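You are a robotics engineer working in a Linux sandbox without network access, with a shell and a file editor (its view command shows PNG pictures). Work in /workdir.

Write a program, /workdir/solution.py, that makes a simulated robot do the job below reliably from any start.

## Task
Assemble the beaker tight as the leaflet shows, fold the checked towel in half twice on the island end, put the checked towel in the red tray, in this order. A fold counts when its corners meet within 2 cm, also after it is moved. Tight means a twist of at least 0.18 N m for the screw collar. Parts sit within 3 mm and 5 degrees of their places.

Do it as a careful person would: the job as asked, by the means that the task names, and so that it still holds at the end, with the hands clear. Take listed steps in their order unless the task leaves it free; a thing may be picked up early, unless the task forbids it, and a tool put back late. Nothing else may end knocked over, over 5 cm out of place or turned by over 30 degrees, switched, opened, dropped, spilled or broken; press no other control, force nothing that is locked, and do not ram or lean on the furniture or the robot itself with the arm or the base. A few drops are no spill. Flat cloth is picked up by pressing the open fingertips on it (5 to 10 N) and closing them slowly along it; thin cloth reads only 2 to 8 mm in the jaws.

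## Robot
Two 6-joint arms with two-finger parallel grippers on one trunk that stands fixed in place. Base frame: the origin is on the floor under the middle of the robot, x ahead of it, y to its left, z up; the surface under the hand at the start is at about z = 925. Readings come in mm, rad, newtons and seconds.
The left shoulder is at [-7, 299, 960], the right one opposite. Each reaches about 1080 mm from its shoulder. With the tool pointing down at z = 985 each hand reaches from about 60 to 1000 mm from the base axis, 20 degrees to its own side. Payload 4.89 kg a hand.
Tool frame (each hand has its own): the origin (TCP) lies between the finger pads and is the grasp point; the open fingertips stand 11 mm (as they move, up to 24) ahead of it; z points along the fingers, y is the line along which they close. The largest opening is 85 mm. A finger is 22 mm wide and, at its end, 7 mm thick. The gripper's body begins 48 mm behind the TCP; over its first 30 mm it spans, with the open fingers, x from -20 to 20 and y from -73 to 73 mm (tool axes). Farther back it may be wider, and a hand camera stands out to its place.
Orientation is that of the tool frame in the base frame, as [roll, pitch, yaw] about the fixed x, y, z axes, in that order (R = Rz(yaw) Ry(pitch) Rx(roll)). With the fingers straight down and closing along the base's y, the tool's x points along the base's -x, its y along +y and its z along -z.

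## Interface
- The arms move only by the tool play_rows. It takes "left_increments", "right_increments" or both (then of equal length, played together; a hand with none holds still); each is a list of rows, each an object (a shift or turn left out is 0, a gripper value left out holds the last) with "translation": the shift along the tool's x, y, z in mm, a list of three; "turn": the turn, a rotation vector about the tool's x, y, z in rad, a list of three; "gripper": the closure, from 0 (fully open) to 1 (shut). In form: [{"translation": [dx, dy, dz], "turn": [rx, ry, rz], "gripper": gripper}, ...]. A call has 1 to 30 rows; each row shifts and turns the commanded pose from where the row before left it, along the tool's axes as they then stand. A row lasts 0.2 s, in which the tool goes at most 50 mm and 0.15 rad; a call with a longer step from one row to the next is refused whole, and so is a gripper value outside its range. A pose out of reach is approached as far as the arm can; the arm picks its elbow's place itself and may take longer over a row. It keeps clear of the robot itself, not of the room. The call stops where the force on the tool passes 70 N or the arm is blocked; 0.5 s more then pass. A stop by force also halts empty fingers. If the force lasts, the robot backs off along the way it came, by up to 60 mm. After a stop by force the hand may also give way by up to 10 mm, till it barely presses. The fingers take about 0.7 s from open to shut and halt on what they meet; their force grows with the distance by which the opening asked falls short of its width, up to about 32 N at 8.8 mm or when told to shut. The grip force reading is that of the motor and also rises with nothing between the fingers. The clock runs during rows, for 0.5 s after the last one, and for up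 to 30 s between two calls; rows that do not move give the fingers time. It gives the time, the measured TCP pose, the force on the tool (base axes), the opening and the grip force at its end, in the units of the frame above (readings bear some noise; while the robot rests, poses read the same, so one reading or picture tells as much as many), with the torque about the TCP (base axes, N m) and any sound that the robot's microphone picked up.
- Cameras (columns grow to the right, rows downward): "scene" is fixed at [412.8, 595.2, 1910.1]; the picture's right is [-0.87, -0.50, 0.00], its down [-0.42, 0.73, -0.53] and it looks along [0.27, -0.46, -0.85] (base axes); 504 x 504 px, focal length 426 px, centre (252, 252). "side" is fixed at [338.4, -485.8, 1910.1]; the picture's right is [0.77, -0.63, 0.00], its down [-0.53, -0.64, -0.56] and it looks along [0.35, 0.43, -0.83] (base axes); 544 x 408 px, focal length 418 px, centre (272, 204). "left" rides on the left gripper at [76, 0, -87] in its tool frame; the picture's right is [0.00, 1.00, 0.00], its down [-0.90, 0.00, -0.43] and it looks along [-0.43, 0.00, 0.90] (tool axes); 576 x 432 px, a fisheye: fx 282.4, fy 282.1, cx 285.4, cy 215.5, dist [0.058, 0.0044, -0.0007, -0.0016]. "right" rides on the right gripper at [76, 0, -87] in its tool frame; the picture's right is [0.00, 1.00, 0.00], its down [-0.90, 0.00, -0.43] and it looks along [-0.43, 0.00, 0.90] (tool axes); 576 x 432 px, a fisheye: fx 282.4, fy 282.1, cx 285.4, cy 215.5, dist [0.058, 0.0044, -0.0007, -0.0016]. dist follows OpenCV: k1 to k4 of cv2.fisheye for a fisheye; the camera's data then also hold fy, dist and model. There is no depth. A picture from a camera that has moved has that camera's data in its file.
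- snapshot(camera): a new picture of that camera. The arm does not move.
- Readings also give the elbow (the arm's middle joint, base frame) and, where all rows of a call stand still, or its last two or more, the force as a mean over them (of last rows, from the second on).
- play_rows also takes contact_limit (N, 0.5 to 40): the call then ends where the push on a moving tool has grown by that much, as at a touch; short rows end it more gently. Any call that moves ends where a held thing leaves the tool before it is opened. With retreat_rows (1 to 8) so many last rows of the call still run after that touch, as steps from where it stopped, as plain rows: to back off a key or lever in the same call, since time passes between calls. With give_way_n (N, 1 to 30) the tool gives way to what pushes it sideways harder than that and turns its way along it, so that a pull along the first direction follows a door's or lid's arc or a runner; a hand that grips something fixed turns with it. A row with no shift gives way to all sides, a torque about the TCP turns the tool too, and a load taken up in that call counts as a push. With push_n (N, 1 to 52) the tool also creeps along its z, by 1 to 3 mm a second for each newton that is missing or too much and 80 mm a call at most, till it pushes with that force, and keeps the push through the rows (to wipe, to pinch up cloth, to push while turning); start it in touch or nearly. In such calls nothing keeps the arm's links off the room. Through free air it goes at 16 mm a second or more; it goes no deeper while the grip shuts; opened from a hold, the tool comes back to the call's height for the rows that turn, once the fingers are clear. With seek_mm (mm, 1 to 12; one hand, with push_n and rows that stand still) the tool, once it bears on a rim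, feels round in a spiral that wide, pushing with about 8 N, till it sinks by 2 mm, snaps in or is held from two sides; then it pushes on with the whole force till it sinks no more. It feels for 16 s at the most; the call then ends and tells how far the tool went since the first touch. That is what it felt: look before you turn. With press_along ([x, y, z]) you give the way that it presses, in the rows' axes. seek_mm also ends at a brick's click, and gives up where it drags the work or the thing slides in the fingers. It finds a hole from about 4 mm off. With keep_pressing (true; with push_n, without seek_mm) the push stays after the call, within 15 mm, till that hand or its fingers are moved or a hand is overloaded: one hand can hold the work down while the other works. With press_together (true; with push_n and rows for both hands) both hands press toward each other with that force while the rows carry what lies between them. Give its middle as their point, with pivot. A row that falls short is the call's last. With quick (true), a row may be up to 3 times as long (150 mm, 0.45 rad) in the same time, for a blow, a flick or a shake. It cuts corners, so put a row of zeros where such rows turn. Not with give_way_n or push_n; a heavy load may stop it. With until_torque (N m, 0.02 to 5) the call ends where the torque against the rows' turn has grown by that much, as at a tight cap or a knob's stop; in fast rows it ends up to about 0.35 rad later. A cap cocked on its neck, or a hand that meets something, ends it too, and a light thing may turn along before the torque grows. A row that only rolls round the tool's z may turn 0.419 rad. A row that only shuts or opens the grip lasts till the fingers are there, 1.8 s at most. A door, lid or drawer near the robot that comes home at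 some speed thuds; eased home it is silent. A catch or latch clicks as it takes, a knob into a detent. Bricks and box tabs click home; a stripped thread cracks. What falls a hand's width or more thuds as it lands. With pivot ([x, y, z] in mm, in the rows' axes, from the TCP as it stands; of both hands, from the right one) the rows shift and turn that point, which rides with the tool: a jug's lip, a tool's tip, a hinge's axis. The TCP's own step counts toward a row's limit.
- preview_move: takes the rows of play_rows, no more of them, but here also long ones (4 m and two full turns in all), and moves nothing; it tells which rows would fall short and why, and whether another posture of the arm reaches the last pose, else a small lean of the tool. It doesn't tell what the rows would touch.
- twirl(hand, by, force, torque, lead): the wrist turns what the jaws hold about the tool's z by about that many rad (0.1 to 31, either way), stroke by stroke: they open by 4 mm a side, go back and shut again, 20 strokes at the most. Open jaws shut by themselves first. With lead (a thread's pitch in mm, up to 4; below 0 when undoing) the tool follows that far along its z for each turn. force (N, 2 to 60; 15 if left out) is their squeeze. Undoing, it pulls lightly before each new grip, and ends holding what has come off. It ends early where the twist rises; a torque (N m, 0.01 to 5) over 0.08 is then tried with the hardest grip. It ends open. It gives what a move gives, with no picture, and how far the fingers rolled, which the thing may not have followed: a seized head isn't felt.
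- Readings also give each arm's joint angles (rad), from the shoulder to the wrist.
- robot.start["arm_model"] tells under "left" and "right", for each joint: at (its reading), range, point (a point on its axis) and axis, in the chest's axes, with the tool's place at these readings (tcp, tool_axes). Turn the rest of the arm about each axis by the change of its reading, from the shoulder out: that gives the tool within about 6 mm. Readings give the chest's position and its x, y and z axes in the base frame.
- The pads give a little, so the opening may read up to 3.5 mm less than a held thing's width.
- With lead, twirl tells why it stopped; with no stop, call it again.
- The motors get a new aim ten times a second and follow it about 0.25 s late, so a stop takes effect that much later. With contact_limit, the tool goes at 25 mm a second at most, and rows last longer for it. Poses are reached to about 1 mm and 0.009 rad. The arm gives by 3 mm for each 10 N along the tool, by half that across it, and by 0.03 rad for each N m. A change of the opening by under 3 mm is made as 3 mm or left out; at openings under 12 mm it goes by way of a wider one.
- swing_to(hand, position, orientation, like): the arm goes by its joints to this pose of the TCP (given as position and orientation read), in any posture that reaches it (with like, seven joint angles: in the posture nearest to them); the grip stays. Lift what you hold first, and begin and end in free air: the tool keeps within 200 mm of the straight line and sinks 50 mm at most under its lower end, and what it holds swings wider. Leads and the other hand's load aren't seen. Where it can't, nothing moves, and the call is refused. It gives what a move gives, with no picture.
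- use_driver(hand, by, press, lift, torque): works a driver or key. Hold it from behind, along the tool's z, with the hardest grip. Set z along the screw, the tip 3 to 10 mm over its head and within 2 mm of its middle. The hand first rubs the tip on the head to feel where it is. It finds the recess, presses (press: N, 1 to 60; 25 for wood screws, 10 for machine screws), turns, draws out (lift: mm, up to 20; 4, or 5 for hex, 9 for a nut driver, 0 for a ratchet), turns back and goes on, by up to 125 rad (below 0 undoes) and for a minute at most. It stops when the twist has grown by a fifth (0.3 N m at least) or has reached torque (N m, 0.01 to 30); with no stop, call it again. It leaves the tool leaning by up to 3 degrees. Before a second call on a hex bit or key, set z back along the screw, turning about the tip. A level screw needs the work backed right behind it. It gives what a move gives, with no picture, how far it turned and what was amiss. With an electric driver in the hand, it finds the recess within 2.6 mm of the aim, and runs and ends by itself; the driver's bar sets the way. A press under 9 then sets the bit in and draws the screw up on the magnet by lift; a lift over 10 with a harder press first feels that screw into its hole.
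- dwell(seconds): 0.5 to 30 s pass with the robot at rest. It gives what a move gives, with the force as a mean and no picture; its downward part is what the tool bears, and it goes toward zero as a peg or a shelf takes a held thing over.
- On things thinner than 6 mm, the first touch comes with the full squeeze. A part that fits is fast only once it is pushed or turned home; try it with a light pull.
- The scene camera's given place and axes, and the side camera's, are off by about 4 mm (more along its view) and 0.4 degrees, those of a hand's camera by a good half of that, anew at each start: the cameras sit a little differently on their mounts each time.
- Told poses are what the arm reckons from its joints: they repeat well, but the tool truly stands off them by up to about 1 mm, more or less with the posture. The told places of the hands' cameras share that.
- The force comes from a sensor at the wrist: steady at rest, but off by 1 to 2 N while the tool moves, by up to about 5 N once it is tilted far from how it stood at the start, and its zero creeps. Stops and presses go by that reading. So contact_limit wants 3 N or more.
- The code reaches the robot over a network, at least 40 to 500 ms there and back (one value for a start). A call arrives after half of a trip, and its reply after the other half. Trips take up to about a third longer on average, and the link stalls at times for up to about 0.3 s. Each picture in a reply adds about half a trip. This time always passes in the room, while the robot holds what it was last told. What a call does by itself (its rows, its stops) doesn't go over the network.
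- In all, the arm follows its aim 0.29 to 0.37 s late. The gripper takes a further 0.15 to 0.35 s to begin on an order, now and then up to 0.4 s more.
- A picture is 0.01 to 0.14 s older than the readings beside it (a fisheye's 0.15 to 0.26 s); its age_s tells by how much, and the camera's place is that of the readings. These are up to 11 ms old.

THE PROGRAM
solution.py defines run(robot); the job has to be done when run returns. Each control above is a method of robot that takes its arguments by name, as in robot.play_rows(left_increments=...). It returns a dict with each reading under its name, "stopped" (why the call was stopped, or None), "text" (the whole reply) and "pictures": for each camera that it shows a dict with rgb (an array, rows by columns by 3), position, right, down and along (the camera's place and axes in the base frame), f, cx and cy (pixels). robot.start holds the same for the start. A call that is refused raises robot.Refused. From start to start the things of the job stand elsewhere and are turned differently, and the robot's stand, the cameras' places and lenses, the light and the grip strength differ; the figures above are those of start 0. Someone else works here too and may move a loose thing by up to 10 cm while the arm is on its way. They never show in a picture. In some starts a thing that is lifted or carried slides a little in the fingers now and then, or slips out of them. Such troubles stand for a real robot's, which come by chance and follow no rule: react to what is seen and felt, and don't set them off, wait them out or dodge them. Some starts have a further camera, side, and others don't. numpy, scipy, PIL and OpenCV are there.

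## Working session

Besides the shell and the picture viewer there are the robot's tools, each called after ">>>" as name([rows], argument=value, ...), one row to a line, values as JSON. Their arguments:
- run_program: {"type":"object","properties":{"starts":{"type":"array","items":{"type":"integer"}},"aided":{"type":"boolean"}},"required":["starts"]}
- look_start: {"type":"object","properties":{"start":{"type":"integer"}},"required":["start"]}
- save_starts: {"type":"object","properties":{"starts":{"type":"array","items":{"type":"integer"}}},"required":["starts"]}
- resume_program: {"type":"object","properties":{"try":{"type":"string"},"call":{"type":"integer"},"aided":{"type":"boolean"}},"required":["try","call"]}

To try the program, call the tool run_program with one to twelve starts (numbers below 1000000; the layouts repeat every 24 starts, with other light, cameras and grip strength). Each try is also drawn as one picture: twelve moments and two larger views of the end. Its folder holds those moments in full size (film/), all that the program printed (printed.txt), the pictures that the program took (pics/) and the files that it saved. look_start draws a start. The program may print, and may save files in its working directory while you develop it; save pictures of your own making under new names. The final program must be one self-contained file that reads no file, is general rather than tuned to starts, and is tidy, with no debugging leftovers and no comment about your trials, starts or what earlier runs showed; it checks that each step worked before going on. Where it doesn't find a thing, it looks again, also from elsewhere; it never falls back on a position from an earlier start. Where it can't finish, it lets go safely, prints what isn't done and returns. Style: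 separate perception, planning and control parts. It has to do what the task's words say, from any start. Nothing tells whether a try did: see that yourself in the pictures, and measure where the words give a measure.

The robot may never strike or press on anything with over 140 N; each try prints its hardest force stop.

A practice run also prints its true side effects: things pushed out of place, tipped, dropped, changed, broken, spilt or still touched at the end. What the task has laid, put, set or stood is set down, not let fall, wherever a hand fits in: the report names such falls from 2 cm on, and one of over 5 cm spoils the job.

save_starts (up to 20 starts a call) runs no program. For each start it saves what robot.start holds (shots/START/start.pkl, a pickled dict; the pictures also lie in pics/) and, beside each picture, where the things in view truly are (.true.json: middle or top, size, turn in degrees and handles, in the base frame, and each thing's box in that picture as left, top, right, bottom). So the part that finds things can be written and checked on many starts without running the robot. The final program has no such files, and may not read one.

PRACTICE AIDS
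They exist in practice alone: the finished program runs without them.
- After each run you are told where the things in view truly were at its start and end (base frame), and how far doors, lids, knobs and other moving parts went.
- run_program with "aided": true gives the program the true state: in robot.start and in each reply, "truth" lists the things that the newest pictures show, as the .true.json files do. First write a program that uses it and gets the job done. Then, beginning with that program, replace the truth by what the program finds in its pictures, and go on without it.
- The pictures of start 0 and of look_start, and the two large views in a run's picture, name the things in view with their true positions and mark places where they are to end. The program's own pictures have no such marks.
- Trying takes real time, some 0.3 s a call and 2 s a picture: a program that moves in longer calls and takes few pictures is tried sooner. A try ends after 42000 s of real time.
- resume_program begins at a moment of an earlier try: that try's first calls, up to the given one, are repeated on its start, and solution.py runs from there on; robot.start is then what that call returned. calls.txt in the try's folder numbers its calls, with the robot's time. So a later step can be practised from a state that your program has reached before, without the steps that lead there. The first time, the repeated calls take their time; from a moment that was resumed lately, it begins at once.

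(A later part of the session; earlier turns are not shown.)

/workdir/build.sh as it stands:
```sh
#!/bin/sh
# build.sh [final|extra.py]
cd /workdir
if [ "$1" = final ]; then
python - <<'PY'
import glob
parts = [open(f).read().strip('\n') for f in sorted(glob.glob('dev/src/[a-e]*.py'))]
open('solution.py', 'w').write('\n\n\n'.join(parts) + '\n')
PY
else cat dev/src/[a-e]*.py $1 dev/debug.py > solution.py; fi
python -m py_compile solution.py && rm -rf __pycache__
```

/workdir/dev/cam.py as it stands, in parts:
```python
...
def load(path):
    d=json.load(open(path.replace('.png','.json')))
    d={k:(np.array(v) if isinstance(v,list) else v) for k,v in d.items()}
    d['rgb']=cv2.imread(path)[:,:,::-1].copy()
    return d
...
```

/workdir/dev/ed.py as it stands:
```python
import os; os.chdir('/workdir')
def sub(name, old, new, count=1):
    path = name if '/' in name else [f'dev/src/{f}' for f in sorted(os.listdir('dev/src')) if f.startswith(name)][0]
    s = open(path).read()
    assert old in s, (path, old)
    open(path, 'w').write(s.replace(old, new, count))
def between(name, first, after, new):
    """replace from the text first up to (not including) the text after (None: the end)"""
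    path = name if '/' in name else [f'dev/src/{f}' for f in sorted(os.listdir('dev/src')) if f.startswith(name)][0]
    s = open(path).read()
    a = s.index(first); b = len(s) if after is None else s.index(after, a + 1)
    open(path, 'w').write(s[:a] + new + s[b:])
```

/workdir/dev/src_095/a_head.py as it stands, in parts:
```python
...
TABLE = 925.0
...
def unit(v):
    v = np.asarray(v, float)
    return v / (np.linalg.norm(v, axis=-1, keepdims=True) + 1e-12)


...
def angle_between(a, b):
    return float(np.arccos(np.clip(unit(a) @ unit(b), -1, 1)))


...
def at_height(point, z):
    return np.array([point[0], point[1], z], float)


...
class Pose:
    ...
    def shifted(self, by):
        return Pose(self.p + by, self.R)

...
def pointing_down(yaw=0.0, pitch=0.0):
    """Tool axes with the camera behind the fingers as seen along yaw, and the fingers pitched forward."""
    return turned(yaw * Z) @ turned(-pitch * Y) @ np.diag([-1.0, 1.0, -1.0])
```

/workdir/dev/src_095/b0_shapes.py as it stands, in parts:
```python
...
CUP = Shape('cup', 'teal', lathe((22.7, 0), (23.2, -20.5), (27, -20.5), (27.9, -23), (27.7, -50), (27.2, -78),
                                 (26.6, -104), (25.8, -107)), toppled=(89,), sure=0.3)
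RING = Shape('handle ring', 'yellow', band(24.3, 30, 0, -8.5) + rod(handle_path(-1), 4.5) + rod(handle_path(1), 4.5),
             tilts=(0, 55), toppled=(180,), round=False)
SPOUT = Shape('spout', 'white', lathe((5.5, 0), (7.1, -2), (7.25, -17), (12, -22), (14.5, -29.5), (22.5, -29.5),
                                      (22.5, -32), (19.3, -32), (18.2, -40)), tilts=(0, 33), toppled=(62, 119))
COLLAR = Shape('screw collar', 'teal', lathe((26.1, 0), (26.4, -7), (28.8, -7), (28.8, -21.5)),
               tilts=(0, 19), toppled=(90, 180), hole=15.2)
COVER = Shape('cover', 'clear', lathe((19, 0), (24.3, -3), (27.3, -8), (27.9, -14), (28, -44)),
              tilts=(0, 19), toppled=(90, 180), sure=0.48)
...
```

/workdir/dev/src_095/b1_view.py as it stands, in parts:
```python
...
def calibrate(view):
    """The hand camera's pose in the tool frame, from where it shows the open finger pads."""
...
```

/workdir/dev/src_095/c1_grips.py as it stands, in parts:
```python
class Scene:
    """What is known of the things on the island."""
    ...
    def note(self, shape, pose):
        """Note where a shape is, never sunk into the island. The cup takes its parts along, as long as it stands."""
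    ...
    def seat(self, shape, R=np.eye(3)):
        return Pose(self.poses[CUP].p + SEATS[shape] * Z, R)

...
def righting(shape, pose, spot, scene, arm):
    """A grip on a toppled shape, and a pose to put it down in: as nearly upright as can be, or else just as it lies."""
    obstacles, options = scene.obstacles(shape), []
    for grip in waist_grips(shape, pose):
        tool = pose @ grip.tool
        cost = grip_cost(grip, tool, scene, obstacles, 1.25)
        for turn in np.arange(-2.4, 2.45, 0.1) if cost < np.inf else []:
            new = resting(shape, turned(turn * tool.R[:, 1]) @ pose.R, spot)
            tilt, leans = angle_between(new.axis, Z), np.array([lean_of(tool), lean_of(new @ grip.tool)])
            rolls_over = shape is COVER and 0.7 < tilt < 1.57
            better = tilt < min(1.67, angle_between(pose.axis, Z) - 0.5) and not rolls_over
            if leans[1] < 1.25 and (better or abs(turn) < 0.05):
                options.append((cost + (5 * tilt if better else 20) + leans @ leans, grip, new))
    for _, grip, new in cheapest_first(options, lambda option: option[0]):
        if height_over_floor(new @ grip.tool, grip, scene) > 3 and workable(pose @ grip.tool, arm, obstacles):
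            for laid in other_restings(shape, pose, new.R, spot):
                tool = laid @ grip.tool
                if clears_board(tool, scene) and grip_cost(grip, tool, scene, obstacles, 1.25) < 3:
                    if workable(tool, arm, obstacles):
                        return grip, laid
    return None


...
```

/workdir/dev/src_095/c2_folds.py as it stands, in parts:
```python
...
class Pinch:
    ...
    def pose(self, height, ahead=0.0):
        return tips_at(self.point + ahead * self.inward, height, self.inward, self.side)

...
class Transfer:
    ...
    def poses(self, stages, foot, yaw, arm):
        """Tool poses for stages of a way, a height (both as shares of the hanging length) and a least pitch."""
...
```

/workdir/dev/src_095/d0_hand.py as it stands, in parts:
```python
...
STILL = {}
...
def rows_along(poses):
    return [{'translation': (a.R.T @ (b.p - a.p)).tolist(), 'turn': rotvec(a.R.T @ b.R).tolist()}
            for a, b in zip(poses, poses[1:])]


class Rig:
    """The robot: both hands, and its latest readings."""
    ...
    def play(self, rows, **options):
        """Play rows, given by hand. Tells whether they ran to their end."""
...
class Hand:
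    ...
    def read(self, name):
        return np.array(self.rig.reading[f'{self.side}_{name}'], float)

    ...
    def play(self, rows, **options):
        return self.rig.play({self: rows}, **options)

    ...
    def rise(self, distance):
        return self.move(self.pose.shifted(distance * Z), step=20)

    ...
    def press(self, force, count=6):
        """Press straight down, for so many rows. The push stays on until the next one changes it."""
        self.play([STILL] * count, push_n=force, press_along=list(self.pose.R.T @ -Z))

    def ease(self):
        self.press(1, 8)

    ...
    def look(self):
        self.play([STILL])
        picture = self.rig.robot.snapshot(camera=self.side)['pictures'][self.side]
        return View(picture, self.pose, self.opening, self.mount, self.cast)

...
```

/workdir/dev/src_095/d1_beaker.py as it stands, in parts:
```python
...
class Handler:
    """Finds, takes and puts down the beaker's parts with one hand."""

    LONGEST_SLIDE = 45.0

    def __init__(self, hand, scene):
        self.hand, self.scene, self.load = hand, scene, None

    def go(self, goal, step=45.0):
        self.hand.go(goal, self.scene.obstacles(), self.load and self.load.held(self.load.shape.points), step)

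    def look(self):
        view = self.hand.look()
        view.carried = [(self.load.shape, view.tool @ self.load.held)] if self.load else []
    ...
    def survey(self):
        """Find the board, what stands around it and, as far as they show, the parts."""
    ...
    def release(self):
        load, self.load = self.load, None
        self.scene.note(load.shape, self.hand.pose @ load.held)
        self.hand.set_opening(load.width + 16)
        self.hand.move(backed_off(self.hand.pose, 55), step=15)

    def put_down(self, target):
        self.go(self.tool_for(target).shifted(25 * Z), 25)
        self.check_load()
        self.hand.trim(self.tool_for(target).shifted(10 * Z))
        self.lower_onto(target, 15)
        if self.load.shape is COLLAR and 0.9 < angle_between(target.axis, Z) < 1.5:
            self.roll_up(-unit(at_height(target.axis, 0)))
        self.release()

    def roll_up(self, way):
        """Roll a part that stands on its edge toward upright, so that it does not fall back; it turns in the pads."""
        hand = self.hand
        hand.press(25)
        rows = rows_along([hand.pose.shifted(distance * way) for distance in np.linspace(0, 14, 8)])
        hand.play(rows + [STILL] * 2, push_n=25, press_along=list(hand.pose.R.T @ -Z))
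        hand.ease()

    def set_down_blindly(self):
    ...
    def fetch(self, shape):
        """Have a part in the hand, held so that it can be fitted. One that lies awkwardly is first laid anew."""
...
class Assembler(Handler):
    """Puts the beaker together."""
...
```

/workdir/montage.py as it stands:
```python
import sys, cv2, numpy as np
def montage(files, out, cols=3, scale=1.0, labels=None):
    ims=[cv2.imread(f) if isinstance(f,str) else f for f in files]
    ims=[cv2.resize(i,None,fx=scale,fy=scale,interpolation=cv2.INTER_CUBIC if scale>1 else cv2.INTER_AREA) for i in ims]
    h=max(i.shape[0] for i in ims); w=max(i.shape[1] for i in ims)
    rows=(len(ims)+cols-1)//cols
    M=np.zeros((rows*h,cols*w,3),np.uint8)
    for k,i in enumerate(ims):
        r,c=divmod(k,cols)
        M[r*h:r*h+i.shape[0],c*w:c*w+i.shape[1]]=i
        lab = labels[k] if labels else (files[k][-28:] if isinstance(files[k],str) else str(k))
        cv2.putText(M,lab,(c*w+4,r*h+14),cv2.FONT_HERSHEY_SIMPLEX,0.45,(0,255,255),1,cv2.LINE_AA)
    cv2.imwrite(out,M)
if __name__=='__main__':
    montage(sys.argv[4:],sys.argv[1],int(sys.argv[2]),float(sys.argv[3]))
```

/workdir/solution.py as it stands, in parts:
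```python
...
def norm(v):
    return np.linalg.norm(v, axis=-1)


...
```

>>> run_program(starts=[216,217,218,219,220,221,222,223,224,225,226,227])

```text
start 216: the program ran to its end; ended at 804 s after 431 calls; force stops 0; side effects: none; picture: runs/095_start216/film.png
truly, at the start (base frame, mm): beaker cup middle [552.0, -256.0, 990.0], turned 13.0 degrees; handle ring middle [827.0, -219.0, 958.0], turned -179.0 degrees; spout middle [670.0, -317.0, 957.0], turned 119.0 degrees; screw collar middle [589.0, -374.0, 948.0], turned -77.0 degrees; spout cover middle [766.0, -387.0, 959.0], turned -73.0 degrees; checked towel middle [700.0, 63.0, 926.0], its own corners [[551.0, 268.0, 926.0], [550.0, -144.0, 926.0], [850.0, -144.0, 926.0], [848.0, 267.0, 926.0]], 100% lying open; island end top [640.0, -62.0, 925.0], turned -90.0 degrees; tray top [630.0, 393.0, 929.0], turned -87.0 degrees; orange t-shirt middle [661.0, -539.0, 955.0], its own corners (two of the hem, then the upper outer ends) [[629.0, -550.0, 934.0], [655.0, -557.0, 926.0], [719.0, -625.0, 926.0], [634.0, -439.0, 927.0]], the middle of its top edge [705.0, -522.0, 927.0], 21% lying open; drying board middle [700.0, -283.0, 957.0], turned -90.0 degrees
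truly, at the end (base frame, mm): beaker cup middle [439.0, -401.0, 978.0], turned 7.0 degrees; handle ring middle [439.0, -401.0, 993.0], turned 174.0 degrees; spout middle [439.0, -401.0, 1044.0], turned 108.0 degrees; screw collar middle [439.0, -401.0, 1030.0], turned 97.0 degrees; spout cover middle [439.0, -401.0, 1056.0], turned -74.0 degrees; checked towel middle [616.0, 401.0, 932.0], its own corners [[516.0, 465.0, 931.0], [516.0, 463.0, 933.0], [521.0, 463.0, 941.0], [517.0, 467.0, 930.0]], 26% lying open; island end top [640.0, -62.0, 925.0], turned -90.0 degrees; tray top [630.0, 393.0, 929.0], turned -87.0 degrees; red tray middle [630.0, 393.0, 942.0], turned -87.0 degrees; orange t-shirt middle [661.0, -539.0, 955.0], its own corners (two of the hem, then the upper outer ends) [[629.0, -550.0, 934.0], [655.0, -557.0, 926.0], [719.0, -625.0, 926.0], [634.0, -439.0, 927.0]], the middle of its top edge [705.0, -522.0, 927.0], 21% lying open; beaker leaflet middle [996.0, 319.0, 1058.0], turned -90.0 degrees
truly, parts that move: cordless lamp button slides from 0 (shut) to 3 (open) mm: -0 at the start, -0 to -0 on the way, -0 at the end; island top drawer slides from 0 (shut) to 428 (open) mm: 0 at the start, 0 to 0 on the way, 0 at the end; island second drawer slides from 0 (shut) to 428 (open) mm: 0 at the start, 0 to 0 on the way, 0 at the end

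start 217: the program ran to its end; ended at 768 s after 403 calls; force stops 0; side effects: none; picture: runs/095_start217/film.png
truly, at the start (base frame, mm): beaker cup middle [633.0, -244.0, 990.0], turned -81.0 degrees; handle ring middle [885.0, -337.0, 970.0], turned -91.0 degrees; spout middle [777.0, -244.0, 957.0], turned -126.0 degrees; screw collar middle [641.0, -393.0, 948.0], turned 57.0 degrees; spout cover middle [766.0, -412.0, 959.0], turned -13.0 degrees; checked towel middle [726.0, 17.0, 926.0], its own corners [[574.0, 220.0, 926.0], [579.0, -192.0, 926.0], [879.0, -188.0, 926.0], [871.0, 224.0, 926.0]], 100% lying open; island end top [690.0, -113.0, 925.0], turned -90.0 degrees; tray top [693.0, 371.0, 929.0], turned -90.0 degrees; red tray middle [693.0, 371.0, 942.0], turned -90.0 degrees
truly, at the end (base frame, mm): beaker cup middle [517.0, -457.0, 978.0], turned -87.0 degrees; handle ring middle [517.0, -457.0, 993.0], turned 175.0 degrees; spout middle [516.0, -457.0, 1044.0], turned -135.0 degrees; screw collar middle [517.0, -457.0, 1030.0], turned -130.0 degrees; spout cover middle [517.0, -457.0, 1056.0], turned -13.0 degrees; checked towel middle [680.0, 383.0, 932.0], its own corners [[585.0, 455.0, 932.0], [585.0, 453.0, 933.0], [589.0, 454.0, 940.0], [585.0, 457.0, 930.0]], 26% lying open; island end top [690.0, -113.0, 925.0], turned -90.0 degrees; tray top [693.0, 371.0, 929.0], turned -90.0 degrees; red tray middle [693.0, 371.0, 942.0], turned -90.0 degrees; beaker leaflet middle [1037.0, 256.0, 1058.0], turned -96.0 degrees; orange t-shirt middle [711.0, -589.0, 955.0], its own corners (two of the hem, then the upper outer ends) [[679.0, -600.0, 934.0], [705.0, -607.0, 926.0], [769.0, -675.0, 926.0], [684.0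, -489.0, 927.0]], the middle of its top edge [755.0, -572.0, 927.0], 21% lying open
truly, parts that move: island top drawer slides from 0 (shut) to 428 (open) mm: 0 at the start, 0 to 0 on the way, 0 at the end; island second drawer slides from 0 (shut) to 428 (open) mm: 0 at the start, 0 to 0 on the way, 0 at the end

start 218: the program ran to its end; ended at 882 s after 445 calls; force stops 0; side effects: none; picture: runs/095_start218/film.png
truly, at the start (base frame, mm): beaker cup middle [589.0, -241.0, 990.0], turned 102.0 degrees; handle ring middle [820.0, -274.0, 958.0], turned 19.0 degrees; spout middle [700.0, -142.0, 957.0], turned 26.0 degrees; screw collar middle [556.0, -338.0, 944.0], turned 118.0 degrees; spout cover middle [672.0, -257.0, 959.0], turned 10.0 degrees; checked towel middle [676.0, 121.0, 926.0], its own corners [[536.0, 332.0, 926.0], [517.0, -79.0, 926.0], [817.0, -92.0, 926.0], [833.0, 319.0, 926.0]], 100% lying open; island end top [640.0, -13.0, 925.0], turned -90.0 degrees; tray top [672.0, 436.0, 929.0], turned -93.0 degrees; drying board middle [695.0, -224.0, 957.0], turned -85.0 degrees; orange t-shirt middle [661.0, -489.0, 955.0], its own corners (two of the hem, then the upper outer ends) [[629.0, -500.0, 934.0], [655.0, -507.0, 926.0], [719.0, -575.0, 926.0], [634.0, -389.0, 927.0]], the middle of its top edge [705.0, -472.0, 927.0], 21% lying open
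truly, at the end (base frame, mm): beaker cup middle [420.0, -386.0, 978.0], turned 103.0 degrees; handle ring middle [421.0, -386.0, 993.0], turned -179.0 degrees; spout middle [420.0, -386.0, 1044.0], turned 24.0 degrees; screw collar middle [420.0, -386.0, 1030.0], turned 50.0 degrees; spout cover middle [420.0, -386.0, 1056.0], turned 13.0 degrees; checked towel middle [660.0, 444.0, 932.0], its own corners [[568.0, 519.0, 931.0], [568.0, 518.0, 933.0], [568.0, 518.0, 938.0], [569.0, 519.0, 930.0]], 26% lying open; island end top [640.0, -13.0, 925.0], turned -90.0 degrees; tray top [672.0, 436.0, 929.0], turned -93.0 degrees; red tray middle [672.0, 436.0, 942.0], turned -93.0 degrees; orange t-shirt middle [661.0, -489.0, 955.0], its own corners (two of the hem, then the upper outer ends) [[629.0, -500.0, 934.0], [655.0, -507.0, 926.0], [719.0, -575.0, 926.0], [634.0, -389.0, 927.0]], the middle of its top edge [705.0, -472.0, 927.0], 21% lying open; beaker leaflet middle [982.0, 344.0, 1058.0], turned -88.0 degrees
truly, parts that move: island top drawer slides from 0 (shut) to 428 (open) mm: 0 at the start, 0 to 0 on the way, 0 at the end; island second drawer slides from 0 (shut) to 428 (open) mm: 0 at the start, 0 to 0 on the way, 0 at the end

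start 219: the program ran to its end; ended at 823 s after 420 calls; force stops 0; side effects: none; picture: runs/095_start219/film.png
truly, at the start (base frame, mm): beaker cup middle [692.0, -198.0, 990.0], turned -141.0 degrees; handle ring middle [934.0, -303.0, 958.0], turned -25.0 degrees; spout middle [805.0, -150.0, 957.0], turned 168.0 degrees; screw collar middle [685.0, -284.0, 948.0], turned -92.0 degrees; spout cover middle [763.0, -283.0, 959.0], turned 178.0 degrees; checked towel middle [821.0, 110.0, 926.0], its own corners [[670.0, 313.0, 926.0], [673.0, -98.0, 926.0], [973.0, -95.0, 926.0], [967.0, 316.0, 926.0]], 100% lying open; island end top [740.0, -13.0, 925.0], turned -90.0 degrees; tray top [805.0, 442.0, 929.0], turned -91.0 degrees
truly, at the end (base frame, mm): beaker cup middle [521.0, -348.0, 978.0], turned -145.0 degrees; handle ring middle [521.0, -348.0, 993.0], turned -4.0 degrees; spout middle [521.0, -348.0, 1044.0], turned 161.0 degrees; screw collar middle [521.0, -348.0, 1030.0], turned 61.0 degrees; spout cover middle [521.0, -348.0, 1056.0], turned 134.0 degrees; checked towel middle [789.0, 453.0, 932.0], its own corners [[692.0, 523.0, 932.0], [694.0, 522.0, 933.0], [697.0, 523.0, 941.0], [692.0, 525.0, 930.0]], 25% lying open; island end top [740.0, -13.0, 925.0], turned -90.0 degrees; tray top [805.0, 442.0, 929.0], turned -91.0 degrees; red tray middle [805.0, 442.0, 942.0], turned -91.0 degrees; beaker leaflet middle [1120.0, 338.0, 1058.0], turned -90.0 degrees
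truly, parts that move: island top drawer slides from 0 (shut) to 428 (open) mm: 0 at the start, 0 to 0 on the way, 0 at the end; island second drawer slides from 0 (shut) to 428 (open) mm: 0 at the start, 0 to 0 on the way, 0 at the end

start 220: the program ran to its end; ended at 791 s after 393 calls; force stops 0; side effects: none; picture: runs/095_start220/film.png
truly, at the start (base frame, mm): beaker cup middle [638.0, -254.0, 990.0], turned 75.0 degrees; handle ring middle [885.0, -362.0, 958.0], turned -5.0 degrees; spout middle [751.0, -206.0, 957.0], turned 46.0 degrees; screw collar middle [625.0, -342.0, 948.0], turned 136.0 degrees; spout cover middle [748.0, -347.0, 959.0], turned -147.0 degrees; checked towel middle [737.0, 69.0, 926.0], its own corners [[602.0, 284.0, 926.0], [573.0, -127.0, 926.0], [872.0, -148.0, 926.0], [899.0, 263.0, 926.0]], 100% lying open; island end top [690.0, -62.0, 925.0], turned -90.0 degrees; tray top [709.0, 400.0, 929.0], turned -98.0 degrees; drying board middle [757.0, -269.0, 957.0], turned -94.0 degrees; orange t-shirt middle [711.0, -539.0, 955.0], its own corners (two of the hem, then the upper outer ends) [[679.0, -550.0, 934.0], [705.0, -557.0, 926.0], [769.0, -625.0, 926.0], [684.0, -439.0, 927.0]], the middle of its top edge [755.0, -522.0, 927.0], 21% lying open
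truly, at the end (base frame, mm): beaker cup middle [488.0, -378.0, 978.0], turned 70.0 degrees; handle ring middle [488.0, -377.0, 993.0], turned -5.0 degrees; spout middle [487.0, -377.0, 1044.0], turned 40.0 degrees; screw collar middle [488.0, -378.0, 1030.0], turned -50.0 degrees; spout cover middle [488.0, -378.0, 1056.0], turned -146.0 degrees; checked towel middle [699.0, 409.0, 932.0], its own corners [[614.0, 493.0, 932.0], [611.0, 490.0, 932.0], [613.0, 489.0, 939.0], [615.0, 494.0, 930.0]], 26% lying open; island end top [690.0, -62.0, 925.0], turned -90.0 degrees; tray top [709.0, 400.0, 929.0], turned -98.0 degrees; red tray middle [709.0, 400.0, 942.0], turned -98.0 degrees; beaker leaflet middle [1028.0, 285.0, 1058.0], turned -92.0 degrees; orange t-shirt middle [711.0, -539.0, 955.0], its own corners (two of the hem, then the upper outer ends) [[679.0, -550.0, 934.0], [705.0, -557.0, 926.0], [769.0, -625.0, 926.0], [684.0, -439.0, 927.0]], the middle of its top edge [755.0, -522.0, 927.0], 21% lying open
truly, parts that move: island second drawer slides from 0 (shut) to 428 (open) mm: 0 at the start, 0 to 0 on the way, 0 at the end

start 221: the program ran to its end; ended at 962 s after 470 calls; force stops 0; side effects: none; picture: runs/095_start221/film.png
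truly, at the start (base frame, mm): beaker cup middle [600.0, -352.0, 990.0], turned 93.0 degrees; handle ring middle [904.0, -478.0, 958.0], turned -176.0 degrees; spout middle [759.0, -401.0, 957.0], turned -135.0 degrees; screw collar middle [612.0, -454.0, 948.0], turned 146.0 degrees; spout cover middle [733.0, -537.0, 959.0], turned 4.0 degrees; checked towel middle [779.0, -86.0, 926.0], its own corners [[618.0, 110.0, 926.0], [641.0, -301.0, 926.0], [940.0, -284.0, 926.0], [916.0, 127.0, 926.0]], 100% lying open; island end top [690.0, -212.0, 925.0], turned -90.0 degrees; tray top [720.0, 247.0, 929.0], turned -91.0 degrees
truly, at the end (base frame, mm): beaker cup middle [489.0, -553.0, 978.0], turned 89.0 degrees; handle ring middle [488.0, -553.0, 993.0], turned 177.0 degrees; spout middle [489.0, -553.0, 1044.0], turned -140.0 degrees; screw collar middle [489.0, -553.0, 1030.0], turned -60.0 degrees; spout cover middle [489.0, -553.0, 1056.0], turned -2.0 degrees; checked towel middle [708.0, 256.0, 932.0], its own corners [[613.0, 326.0, 932.0], [613.0, 325.0, 933.0], [617.0, 326.0, 941.0], [613.0, 328.0, 930.0]], 26% lying open; island end top [690.0, -212.0, 925.0], turned -90.0 degrees; tray top [720.0, 247.0, 929.0], turned -91.0 degrees; red tray middle [720.0, 247.0, 942.0], turned -91.0 degrees; beaker leaflet middle [1071.0, 150.0, 1058.0], turned -84.0 degrees
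truly, parts that move: island top drawer slides from 0 (shut) to 428 (open) mm: 0 at the start, 0 to 0 on the way, 0 at the end; island second drawer slides from 0 (shut) to 428 (open) mm: 0 at the start, 0 to 0 on the way, 0 at the end

start 222: the program ran to its end; ended at 832 s after 438 calls; force stops 0; side effects: none; picture: runs/095_start222/film.png
truly, at the start (base frame, mm): beaker cup middle [556.0, -352.0, 990.0], turned 47.0 degrees; handle ring middle [859.0, -332.0, 958.0], turned 60.0 degrees; spout middle [725.0, -324.0, 957.0], turned -177.0 degrees; screw collar middle [575.0, -513.0, 948.0], turned -137.0 degrees; spout cover middle [739.0, -499.0, 959.0], turned -88.0 degrees; checked towel middle [700.0, -87.0, 926.0], its own corners [[551.0, 117.0, 926.0], [550.0, -294.0, 926.0], [850.0, -294.0, 926.0], [848.0, 117.0, 926.0]], 100% lying open; island end top [640.0, -212.0, 925.0], turned -90.0 degrees; tray top [694.0, 249.0, 929.0], turned -97.0 degrees
truly, at the end (base frame, mm): beaker cup middle [430.0, -541.0, 978.0], turned 39.0 degrees; handle ring middle [430.0, -541.0, 993.0], turned 173.0 degrees; spout middle [430.0, -541.0, 1044.0], turned 171.0 degrees; screw collar middle [430.0, -541.0, 1030.0], turned 35.0 degrees; spout cover middle [430.0, -541.0, 1056.0], turned -112.0 degrees; checked towel middle [682.0, 259.0, 932.0], its own corners [[592.0, 339.0, 932.0], [595.0, 337.0, 933.0], [598.0, 335.0, 942.0], [590.0, 340.0, 930.0]], 26% lying open; island end top [640.0, -212.0, 925.0], turned -90.0 degrees; tray top [694.0, 249.0, 929.0], turned -97.0 degrees; red tray middle [694.0, 249.0, 942.0], turned -97.0 degrees; beaker leaflet middle [1016.0, 152.0, 1058.0], turned -92.0 degrees; drying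 board middle [708.0, -423.0, 957.0], turned -90.0 degrees
truly, parts that move: cordless lamp button slides from 0 (shut) to 3 (open) mm: -0 at the start, -0 to -0 on the way, -0 at the end

start 223: the program ran to its end; ended at 737 s after 389 calls; force stops 0; side effects: none; picture: runs/095_start223/film.png
truly, at the start (base frame, mm): beaker cup middle [653.0, -241.0, 990.0], turned 0.0 degrees; handle ring middle [911.0, -266.0, 949.0], turned -10.0 degrees; spout middle [781.0, -260.0, 957.0], turned -98.0 degrees; screw collar middle [640.0, -374.0, 948.0], turned -32.0 degrees; spout cover middle [765.0, -437.0, 959.0], turned -152.0 degrees; checked towel middle [800.0, 13.0, 926.0], its own corners [[651.0, 218.0, 926.0], [650.0, -194.0, 926.0], [950.0, -194.0, 926.0], [948.0, 217.0, 926.0]], 100% lying open; island end top [740.0, -112.0, 925.0], turned -90.0 degrees; tray top [694.0, 359.0, 929.0], turned -85.0 degrees; red tray middle [694.0, 359.0, 942.0], turned -85.0 degrees
truly, at the end (base frame, mm): beaker cup middle [518.0, -449.0, 978.0], turned 3.0 degrees; handle ring middle [518.0, -449.0, 993.0], turned 177.0 degrees; spout middle [518.0, -449.0, 1044.0], turned -102.0 degrees; screw collar middle [518.0, -449.0, 1030.0], turned 157.0 degrees; spout cover middle [518.0, -449.0, 1056.0], turned -158.0 degrees; checked towel middle [677.0, 368.0, 932.0], its own corners [[576.0, 433.0, 931.0], [577.0, 429.0, 933.0], [580.0, 427.0, 935.0], [577.0, 435.0, 930.0]], 26% lying open; island end top [740.0, -112.0, 925.0], turned -90.0 degrees; tray top [694.0, 359.0, 929.0], turned -85.0 degrees; red tray middle [694.0, 359.0, 942.0], turned -85.0 degrees

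start 224: the program ran to its end; ended at 891 s after 429 calls; force stops 0; side effects: none; picture: runs/095_start224/film.png
truly, at the start (base frame, mm): beaker cup middle [671.0, -261.0, 990.0], turned -177.0 degrees; handle ring middle [888.0, -186.0, 942.0], turned 158.0 degrees; spout middle [772.0, -281.0, 957.0], turned -79.0 degrees; screw collar middle [670.0, -353.0, 948.0], turned -114.0 degrees; spout cover middle [778.0, -432.0, 959.0], turned 139.0 degrees; checked towel middle [800.0, 13.0, 926.0], its own corners [[651.0, 217.0, 926.0], [650.0, -194.0, 926.0], [950.0, -194.0, 926.0], [948.0, 217.0, 926.0]], 100% lying open; island end top [740.0, -113.0, 925.0], turned -90.0 degrees; tray top [718.0, 354.0, 929.0], turned -89.0 degrees; drying board middle [773.0, -337.0, 957.0], turned -79.0 degrees
truly, at the end (base frame, mm): beaker cup middle [534.0, -485.0, 978.0], turned -173.0 degrees; handle ring middle [535.0, -484.0, 993.0], turned 4.0 degrees; spout middle [534.0, -485.0, 1044.0], turned -75.0 degrees; screw collar middle [534.0, -485.0, 1030.0], turned 47.0 degrees; spout cover middle [534.0, -485.0, 1056.0], turned 139.0 degrees; checked towel middle [703.0, 362.0, 932.0], its own corners [[606.0, 432.0, 932.0], [605.0, 429.0, 933.0], [609.0, 428.0, 942.0], [606.0, 433.0, 930.0]], 26% lying open; island end top [740.0, -113.0, 925.0], turned -90.0 degrees; tray top [718.0, 354.0, 929.0], turned -89.0 degrees; red tray middle [718.0, 354.0, 942.0], turned -89.0 degrees
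truly, parts that move: island top drawer slides from 0 (shut) to 428 (open) mm: 0 at the start, 0 to 0 on the way, 0 at the end; island second drawer slides from 0 (shut) to 428 (open) mm: 0 at the start, 0 to 0 on the way, 0 at the end

start 225: the program ran to its end; ended at 808 s after 415 calls; force stops 0; side effects: none; picture: runs/095_start225/film.png
truly, at the start (base frame, mm): beaker cup middle [603.0, -184.0, 990.0], turned 162.0 degrees; handle ring middle [797.0, -356.0, 949.0], turned 12.0 degrees; spout middle [604.0, -383.0, 957.0], turned -58.0 degrees; screw collar middle [596.0, -299.0, 948.0], turned -18.0 degrees; spout cover middle [807.0, -214.0, 959.0], turned -42.0 degrees; checked towel middle [696.0, 77.0, 926.0], its own corners [[549.0, 284.0, 926.0], [543.0, -127.0, 926.0], [843.0, -132.0, 926.0], [847.0, 280.0, 926.0]], 100% lying open; island end top [640.0, -62.0, 925.0], turned -90.0 degrees; tray top [675.0, 408.0, 929.0], turned -96.0 degrees; drying board middle [680.0, -276.0, 957.0], turned -91.0 degrees
truly, at the end (base frame, mm): beaker cup middle [416.0, -392.0, 978.0], turned 162.0 degrees; handle ring middle [417.0, -392.0, 993.0], turned 176.0 degrees; spout middle [416.0, -392.0, 1044.0], turned -67.0 degrees; screw collar middle [416.0, -392.0, 1030.0], turned 137.0 degrees; spout cover middle [416.0, -392.0, 1056.0], turned -68.0 degrees; checked towel middle [663.0, 418.0, 932.0], its own corners [[578.0, 500.0, 931.0], [573.0, 497.0, 932.0], [578.0, 496.0, 941.0], [579.0, 502.0, 930.0]], 27% lying open; island end top [640.0, -62.0, 925.0], turned -90.0 degrees; tray top [675.0, 408.0, 929.0], turned -96.0 degrees; red tray middle [675.0, 408.0, 942.0], turned -96.0 degrees; orange t-shirt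 middle [661.0, -539.0, 955.0], its own corners (two of the hem, then the upper outer ends) [[629.0, -550.0, 934.0], [655.0, -557.0, 926.0], [719.0, -625.0, 926.0], [634.0, -439.0, 927.0]], the middle of its top edge [705.0, -522.0, 927.0], 21% lying open; beaker leaflet middle [960.0, 278.0, 1058.0], turned -88.0 degrees; drying board middle [680.0, -276.0, 957.0], turned -91.0 degrees
truly, parts that move: island top drawer slides from 0 (shut) to 428 (open) mm: 0 at the start, 0 to 0 on the way, 0 at the end; island second drawer slides from 0 (shut) to 428 (open) mm: 0 at the start, 0 to 0 on the way, 0 at the end

start 226: the program ran to its end; ended at 2103 s after 1066 calls; force stops 0; side effects: none; picture: runs/095_start226/film.png
truly, at the start (base frame, mm): beaker cup middle [734.0, -408.0, 990.0], turned 115.0 degrees; handle ring middle [908.0, -355.0, 958.0], turned -156.0 degrees; spout middle [750.0, -325.0, 957.0], turned -4.0 degrees; screw collar middle [612.0, -415.0, 948.0], turned 87.0 degrees; spout cover middle [582.0, -520.0, 955.0], turned -68.0 degrees; checked towel middle [750.0, -87.0, 926.0], its own corners [[601.0, 118.0, 926.0], [600.0, -294.0, 926.0], [900.0, -294.0, 926.0], [898.0, 117.0, 926.0]], 100% lying open; island end top [690.0, -212.0, 925.0], turned -90.0 degrees; tray top [623.0, 261.0, 929.0], turned -86.0 degrees
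truly, at the end (base frame, mm): beaker cup middle [468.0, -614.0, 978.0], turned 110.0 degrees; handle ring middle [468.0, -614.0, 993.0], turned -7.0 degrees; spout middle [469.0, -613.0, 1044.0], turned -14.0 degrees; screw collar middle [468.0, -614.0, 1030.0], turned -123.0 degrees; spout cover middle [468.0, -614.0, 1056.0], turned 83.0 degrees; checked towel middle [612.0, 269.0, 932.0], its own corners [[508.0, 330.0, 932.0], [510.0, 330.0, 933.0], [514.0, 328.0, 942.0], [508.0, 331.0, 930.0]], 26% lying open; island end top [690.0, -212.0, 925.0], turned -90.0 degrees; tray top [623.0, 261.0, 929.0], turned -86.0 degrees; red tray middle [623.0, 261.0, 942.0], turned -86.0 degrees
truly, parts that move: island top drawer slides from 0 (shut) to 428 (open) mm: 0 at the start, 0 to 0 on the way, 0 at the end; island second drawer slides from 0 (shut) to 428 (open) mm: 0 at the start, 0 to 0 on the way, 0 at the end

start 227: the program ran to its end; ended at 776 s after 401 calls; force stops 0; side effects: none; picture: runs/095_start227/film.png
truly, at the start (base frame, mm): beaker cup middle [709.0, -280.0, 990.0], turned -162.0 degrees; handle ring middle [875.0, -290.0, 964.0], turned 109.0 degrees; spout middle [801.0, -417.0, 957.0], turned -172.0 degrees; screw collar middle [609.0, -366.0, 948.0], turned -18.0 degrees; spout cover middle [612.0, -276.0, 959.0], turned -163.0 degrees; checked towel middle [716.0, 29.0, 926.0], its own corners [[569.0, 235.0, 926.0], [564.0, -176.0, 926.0], [863.0, -180.0, 926.0], [867.0, 232.0, 926.0]], 99% lying open; island end top [690.0, -113.0, 925.0], turned -90.0 degrees; tray top [682.0, 350.0, 929.0], turned -86.0 degrees; orange t-shirt middle [711.0, -589.0, 955.0], its own corners (two of the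 hem, then the upper outer ends) [[679.0, -600.0, 934.0], [705.0, -607.0, 926.0], [769.0, -675.0, 926.0], [684.0, -489.0, 927.0]], the middle of its top edge [755.0, -572.0, 927.0], 21% lying open; drying board middle [739.0, -344.0, 957.0], turned -90.0 degrees
truly, at the end (base frame, mm): beaker cup middle [475.0, -464.0, 978.0], turned -170.0 degrees; handle ring middle [475.0, -464.0, 993.0], turned -8.0 degrees; spout middle [475.0, -464.0, 1044.0], turned 177.0 degrees; screw collar middle [475.0, -464.0, 1030.0], turned 108.0 degrees; spout cover middle [475.0, -464.0, 1056.0], turned -165.0 degrees; checked towel middle [667.0, 361.0, 932.0], its own corners [[564.0, 425.0, 931.0], [566.0, 423.0, 933.0], [570.0, 421.0, 944.0], [565.0, 427.0, 930.0]], 27% lying open; island end top [690.0, -113.0, 925.0], turned -90.0 degrees; tray top [681.0, 352.0, 929.0], turned -86.0 degrees; red tray middle [681.0, 352.0, 942.0], turned -86.0 degrees; beaker leaflet middle [1032.0, 239.0, 1058.0], turned -91.0 degrees; orange t-shirt middle [711.0, -589.0, 955.0], its own corners (two of the hem, then the upper outer ends) [[679.0, -600.0, 934.0], [705.0, -607.0, 926.0], [769.0, -675.0, 926.0], [684.0, -489.0, 927.0]], the middle of its top edge [755.0, -572.0, 927.0], 21% lying open
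```

```bash
cd /workdir && cmp solution.py dev/final_095.py; python - <<'EOF'
import numpy as np
C = {216: [[516,465,931],[516,463,933],[521,463,941],[517,467,930]], 217: [[585,455,932],[585,453,933],[589,454,940],[585,457,930]],
218: [[568,519,931],[568,518,933],[568,518,938],[569,519,930]], 219: [[692,523,932],[694,522,933],[697,523,941],[692,525,930]],
220: [[614,493,932],[611,490,932],[613,489,939],[615,494,930]], 221: [[613,326,932],[613,325,933],[617,326,941],[613,328,930]],
222: [[592,339,932],[595,337,933],[598,335,942],[590,340,930]], 223: [[576,433,931],[577,429,933],[580,427,935],[577,435,930]],
224: [[606,432,932],[605,429,933],[609,428,942],[606,433,930]], 225: [[578,500,931],[573,497,932],[578,496,941],[579,502,930]],
226: [[508,330,932],[510,330,933],[514,328,942],[508,331,930]], 227: [[564,425,931],[566,423,933],[570,421,944],[565,427,930]]}
print({k: round(float(np.linalg.norm(np.array(c)[:, None] - np.array(c), axis=-1).max())) for k, c in C.items()})
EOF
wc -c runs/095_*/printed.txt | tail -13; ls runs/095_start226; ls runs/095_start226/pics/*.png | wc -l; head -3 runs/095_start226/calls.txt; grep -vc "s play_rows$\|s snapshot$" runs/095_start226/calls.txt
```

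```text
{216: 12, 217: 11, 218: 8, 219: 12, 220: 10, 221: 12, 222: 15, 223: 10, 224: 13, 225: 13, 226: 14, 227: 16}
0 runs/095_start216/printed.txt
0 runs/095_start217/printed.txt
0 runs/095_start218/printed.txt
0 runs/095_start219/printed.txt
0 runs/095_start220/printed.txt
0 runs/095_start221/printed.txt
0 runs/095_start222/printed.txt
0 runs/095_start223/printed.txt
0 runs/095_start224/printed.txt
0 runs/095_start225/printed.txt
0 runs/095_start226/printed.txt
0 runs/095_start227/printed.txt
0 total
calls.txt
film
film.png
pics
printed.txt
solution.py
201
1 1.7 s play_rows
2 6.0 s play_rows
3 7.0 s play_rows
0
```

View /workdir/runs/095_start226/film.png

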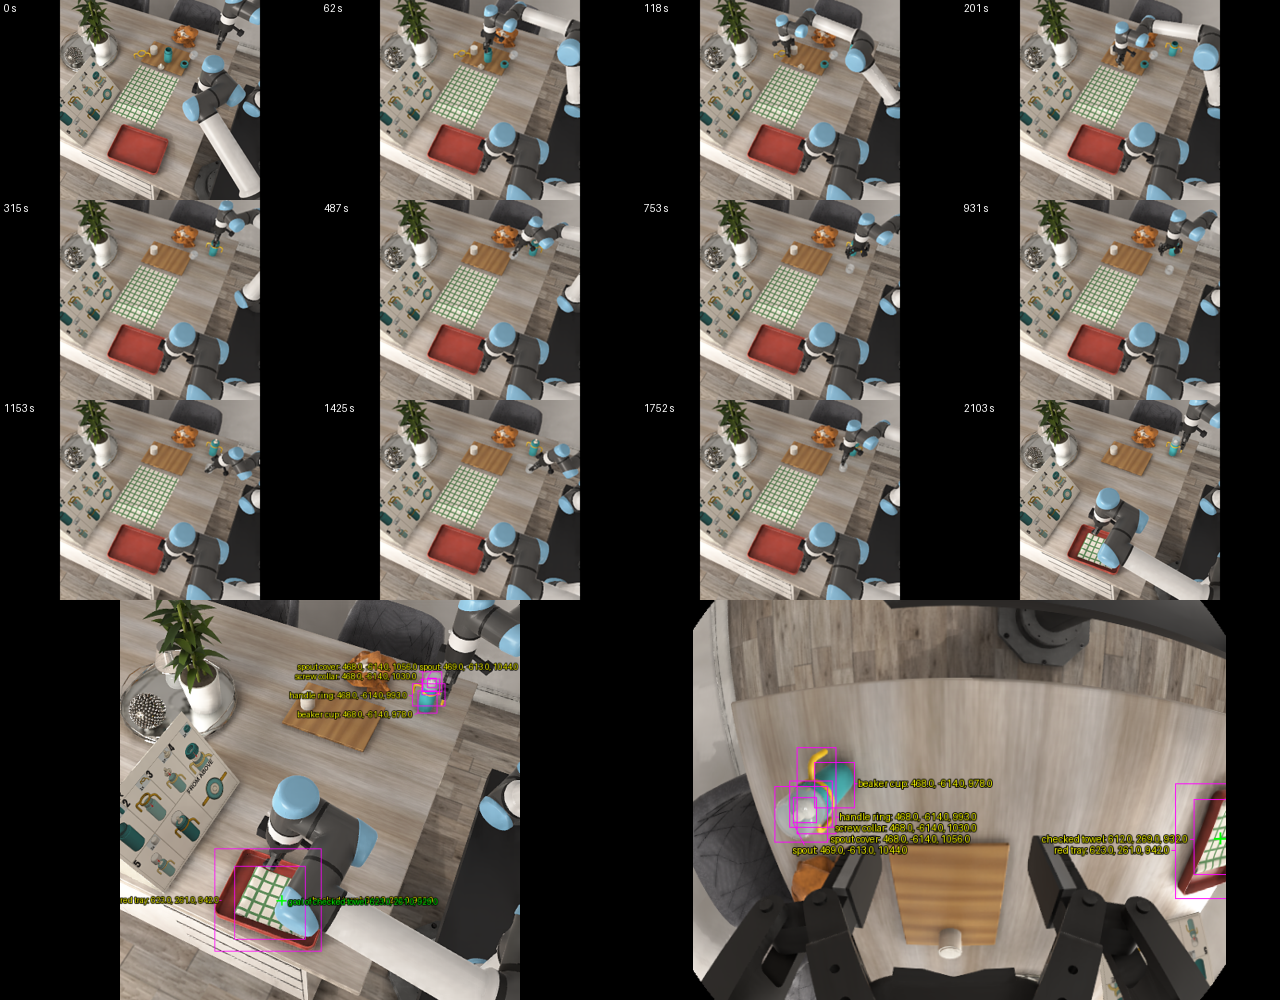

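```bash
cd /workdir && python - <<'EOF'
import glob, sys
sys.path[:0] = ['/workdir']
from montage import montage
F = sorted(glob.glob('runs/095_start226/pics/*.png'), key=lambda f: int(f.split('/')[-1].split('_')[0]))
snaps = [l.split() for l in open('runs/095_start226/calls.txt') if 'snapshot' in l]
print(len(F), len(snaps), F[0], F[-1])
F = F[-len(snaps):]
pick = [i for i, s in enumerate(snaps) if 380 < float(s[1]) < 640]
pick = pick[:24]
montage([F[i] for i in pick], '/workdir/v/a.png', 6, 0.48, [f'{snaps[i][0]} {float(snaps[i][1]):.0f}s' for i in pick])
EOF
```

```text
201 197 runs/095_start226/pics/000_scene.png runs/095_start226/pics/1133_left.png
```

View /workdir/v/a.png

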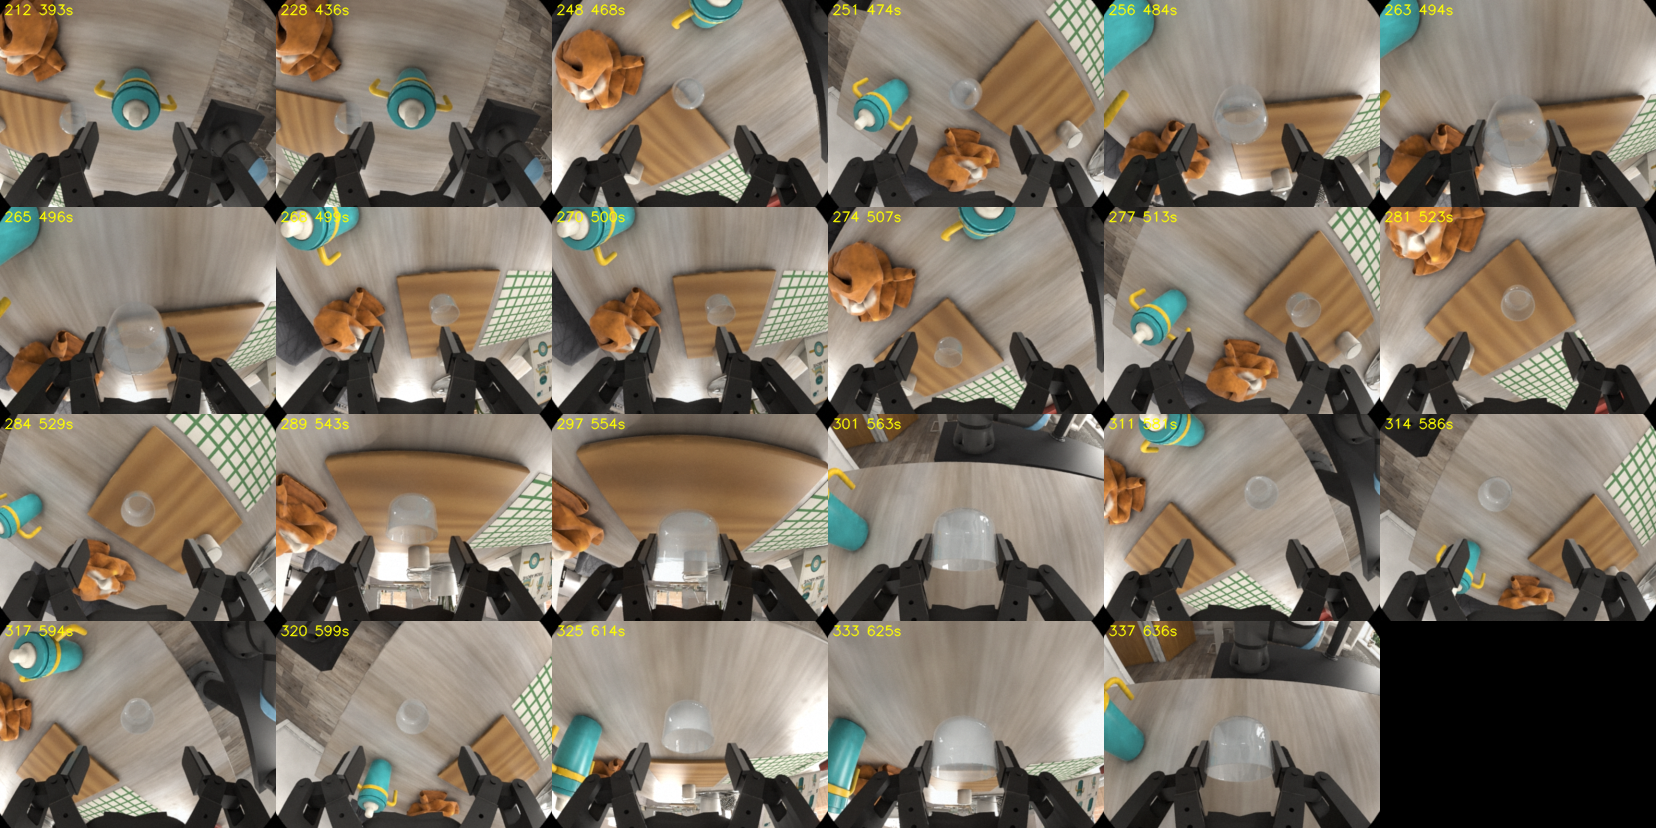

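```bash
cd /workdir; python - <<'EOF'
exec(open('/workdir/dev/ed.py').read())
sub('c1', '''            rolls_over = shape is COVER and 0.7 < tilt < 1.57
            better = tilt < min(1.67, angle_between(pose.axis, Z) - 0.5) and not rolls_over
''', '''            better = tilt < min(1.67, angle_between(pose.axis, Z) - 0.5)
''')
sub('d1', '''        if self.load.shape is COLLAR and 0.9 < angle_between(target.axis, Z) < 1.5:
            self.roll_up(-unit(at_height(target.axis, 0)))
        self.release()

    def roll_up(self, way):
        """Roll a part that stands on its edge toward upright, so that it does not fall back; it turns in the pads."""
        hand = self.hand
        hand.press(25)
        rows = rows_along([hand.pose.shifted(distance * way) for distance in np.linspace(0, 14, 8)])
        hand.play(rows + [STILL] * 2, push_n=25, press_along=list(hand.pose.R.T @ -Z))
        hand.ease()
''', '''        tilt = angle_between(target.axis, Z)
        if self.load.shape in self.ROLLING_PUSH and 0.7 < tilt < 1.5:
            self.roll_up(30 * (0.65 - tilt) * unit(at_height(target.axis, 0)))
        self.release()

    def roll_up(self, shift):
        """Roll a part that stands on its edge toward upright, so that it does not fall back; it turns in the pads."""
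        hand, push = self.hand, self.ROLLING_PUSH[self.load.shape]
        hand.press(push)
        rows = rows_along([hand.pose.shifted(share * shift) for share in np.linspace(0, 1, 10)])
        hand.play(rows + [STILL] * 2, push_n=push, press_along=list(hand.pose.R.T @ -Z))
        hand.ease()
''')
sub('d1', '''    LONGEST_SLIDE = 45.0
''', '''    LONGEST_SLIDE = 45.0
    ROLLING_PUSH = {COLLAR: 25, COVER: 12}
''')
EOF
cat > dev/x8.py <<'EOF'


def run(robot):
    """right the flipped cover from a moment of a final-build try"""
    now, robot.start = robot.start, pickle.load(open('/workdir/shots/226/start.pkl', 'rb'))
    rig, scene = Rig(robot), Scene(); rig.reading = now
    hand = rig.right; hand.rise(80)
    hand.calibrate(Pose(np.array([470.0, -330, 1230]), pointing_down(0, 0.15)))
    job = Assembler(hand, scene); job.survey()
    roll = job.roll_up
    def rolled(way):
        p = hand.pose.p; hand.look(); before = _T['spout cover']['tilt']; roll(way); hand.look()
        print('rolled', hand.pose.p - p, 'tilt', before, '->', _T['spout cover']['tilt'], 'F', hand.read('ft_force'), hand.opening)
    job.roll_up = rolled
    for shape in (RING, SPOUT, COLLAR, COVER): scene.poses.pop(shape, None)
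    scene.note(CUP, Pose(np.array([468, -614, TABLE + CUP.height])))
    for shape in (RING, SPOUT, COLLAR): scene.note(shape, scene.seat(shape)); scene.fitted.append(shape)
    for _ in range(3):
        try: job.fetch(COVER); print('held'); break
        except Trouble as e: print(e)
EOF
./build.sh dev/x8.py
```

```text
(no output)
```

>>> save_starts(starts=[226])

```text
shots/226: start.pkl, pics/000_scene.true.json, pics/000_right.true.json, pics/000_left.true.json, pics/000_side.true.json
```

>>> resume_program(try="095_start226", call=277, aided=true)

```text
start 226: the program ran to its end; ended at 685 s after 87 calls; force stops 0; side effects: du cover is still touched; picture: runs/097_start226/film.png
truly, at the start (base frame, mm): beaker cup middle [734.0, -408.0, 990.0], turned 115.0 degrees; handle ring middle [908.0, -355.0, 958.0], turned -156.0 degrees; spout middle [750.0, -325.0, 957.0], turned -4.0 degrees; screw collar middle [612.0, -415.0, 948.0], turned 87.0 degrees; spout cover middle [582.0, -520.0, 955.0], turned -68.0 degrees; checked towel middle [750.0, -87.0, 926.0], its own corners [[601.0, 118.0, 926.0], [600.0, -294.0, 926.0], [900.0, -294.0, 926.0], [898.0, 117.0, 926.0]], 100% lying open; island end top [690.0, -212.0, 925.0], turned -90.0 degrees; tray top [623.0, 261.0, 929.0], turned -86.0 degrees
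truly, at the end (base frame, mm): beaker cup middle [468.0, -613.0, 978.0], turned 110.0 degrees; handle ring middle [468.0, -614.0, 993.0], turned -7.0 degrees; spout middle [468.0, -613.0, 1044.0], turned -14.0 degrees; screw collar middle [468.0, -613.0, 1030.0], turned -123.0 degrees; spout cover middle [478.0, -403.0, 965.0], turned 145.0 degrees; checked towel middle [750.0, -87.0, 926.0], its own corners [[601.0, 118.0, 926.0], [600.0, -294.0, 926.0], [900.0, -294.0, 926.0], [898.0, 117.0, 926.0]], 100% lying open; island end top [690.0, -212.0, 925.0], turned -90.0 degrees; tray top [623.0, 261.0, 929.0], turned -86.0 degrees; drying board middle [750.0, -433.0, 957.0], turned -90.0 degrees; red tray middle [623.0, 261.0, 942.0], turned -86.0 degrees; orange t-shirt middle [711.0, -689.0, 955.0], its own corners (two of the hem, then the upper outer ends) [[679.0, -700.0, 934.0], [705.0, -707.0, 926.0], [769.0, -775.0, 926.0], [684.0, -589.0, 927.0]], the middle of its top edge [755.0, -672.0, 927.0], 21% lying open
rolled [-0.9 10.  -5.1] tilt 54 -> 37 F [ 2.1 -0.1  3.2] 54.4
held
```

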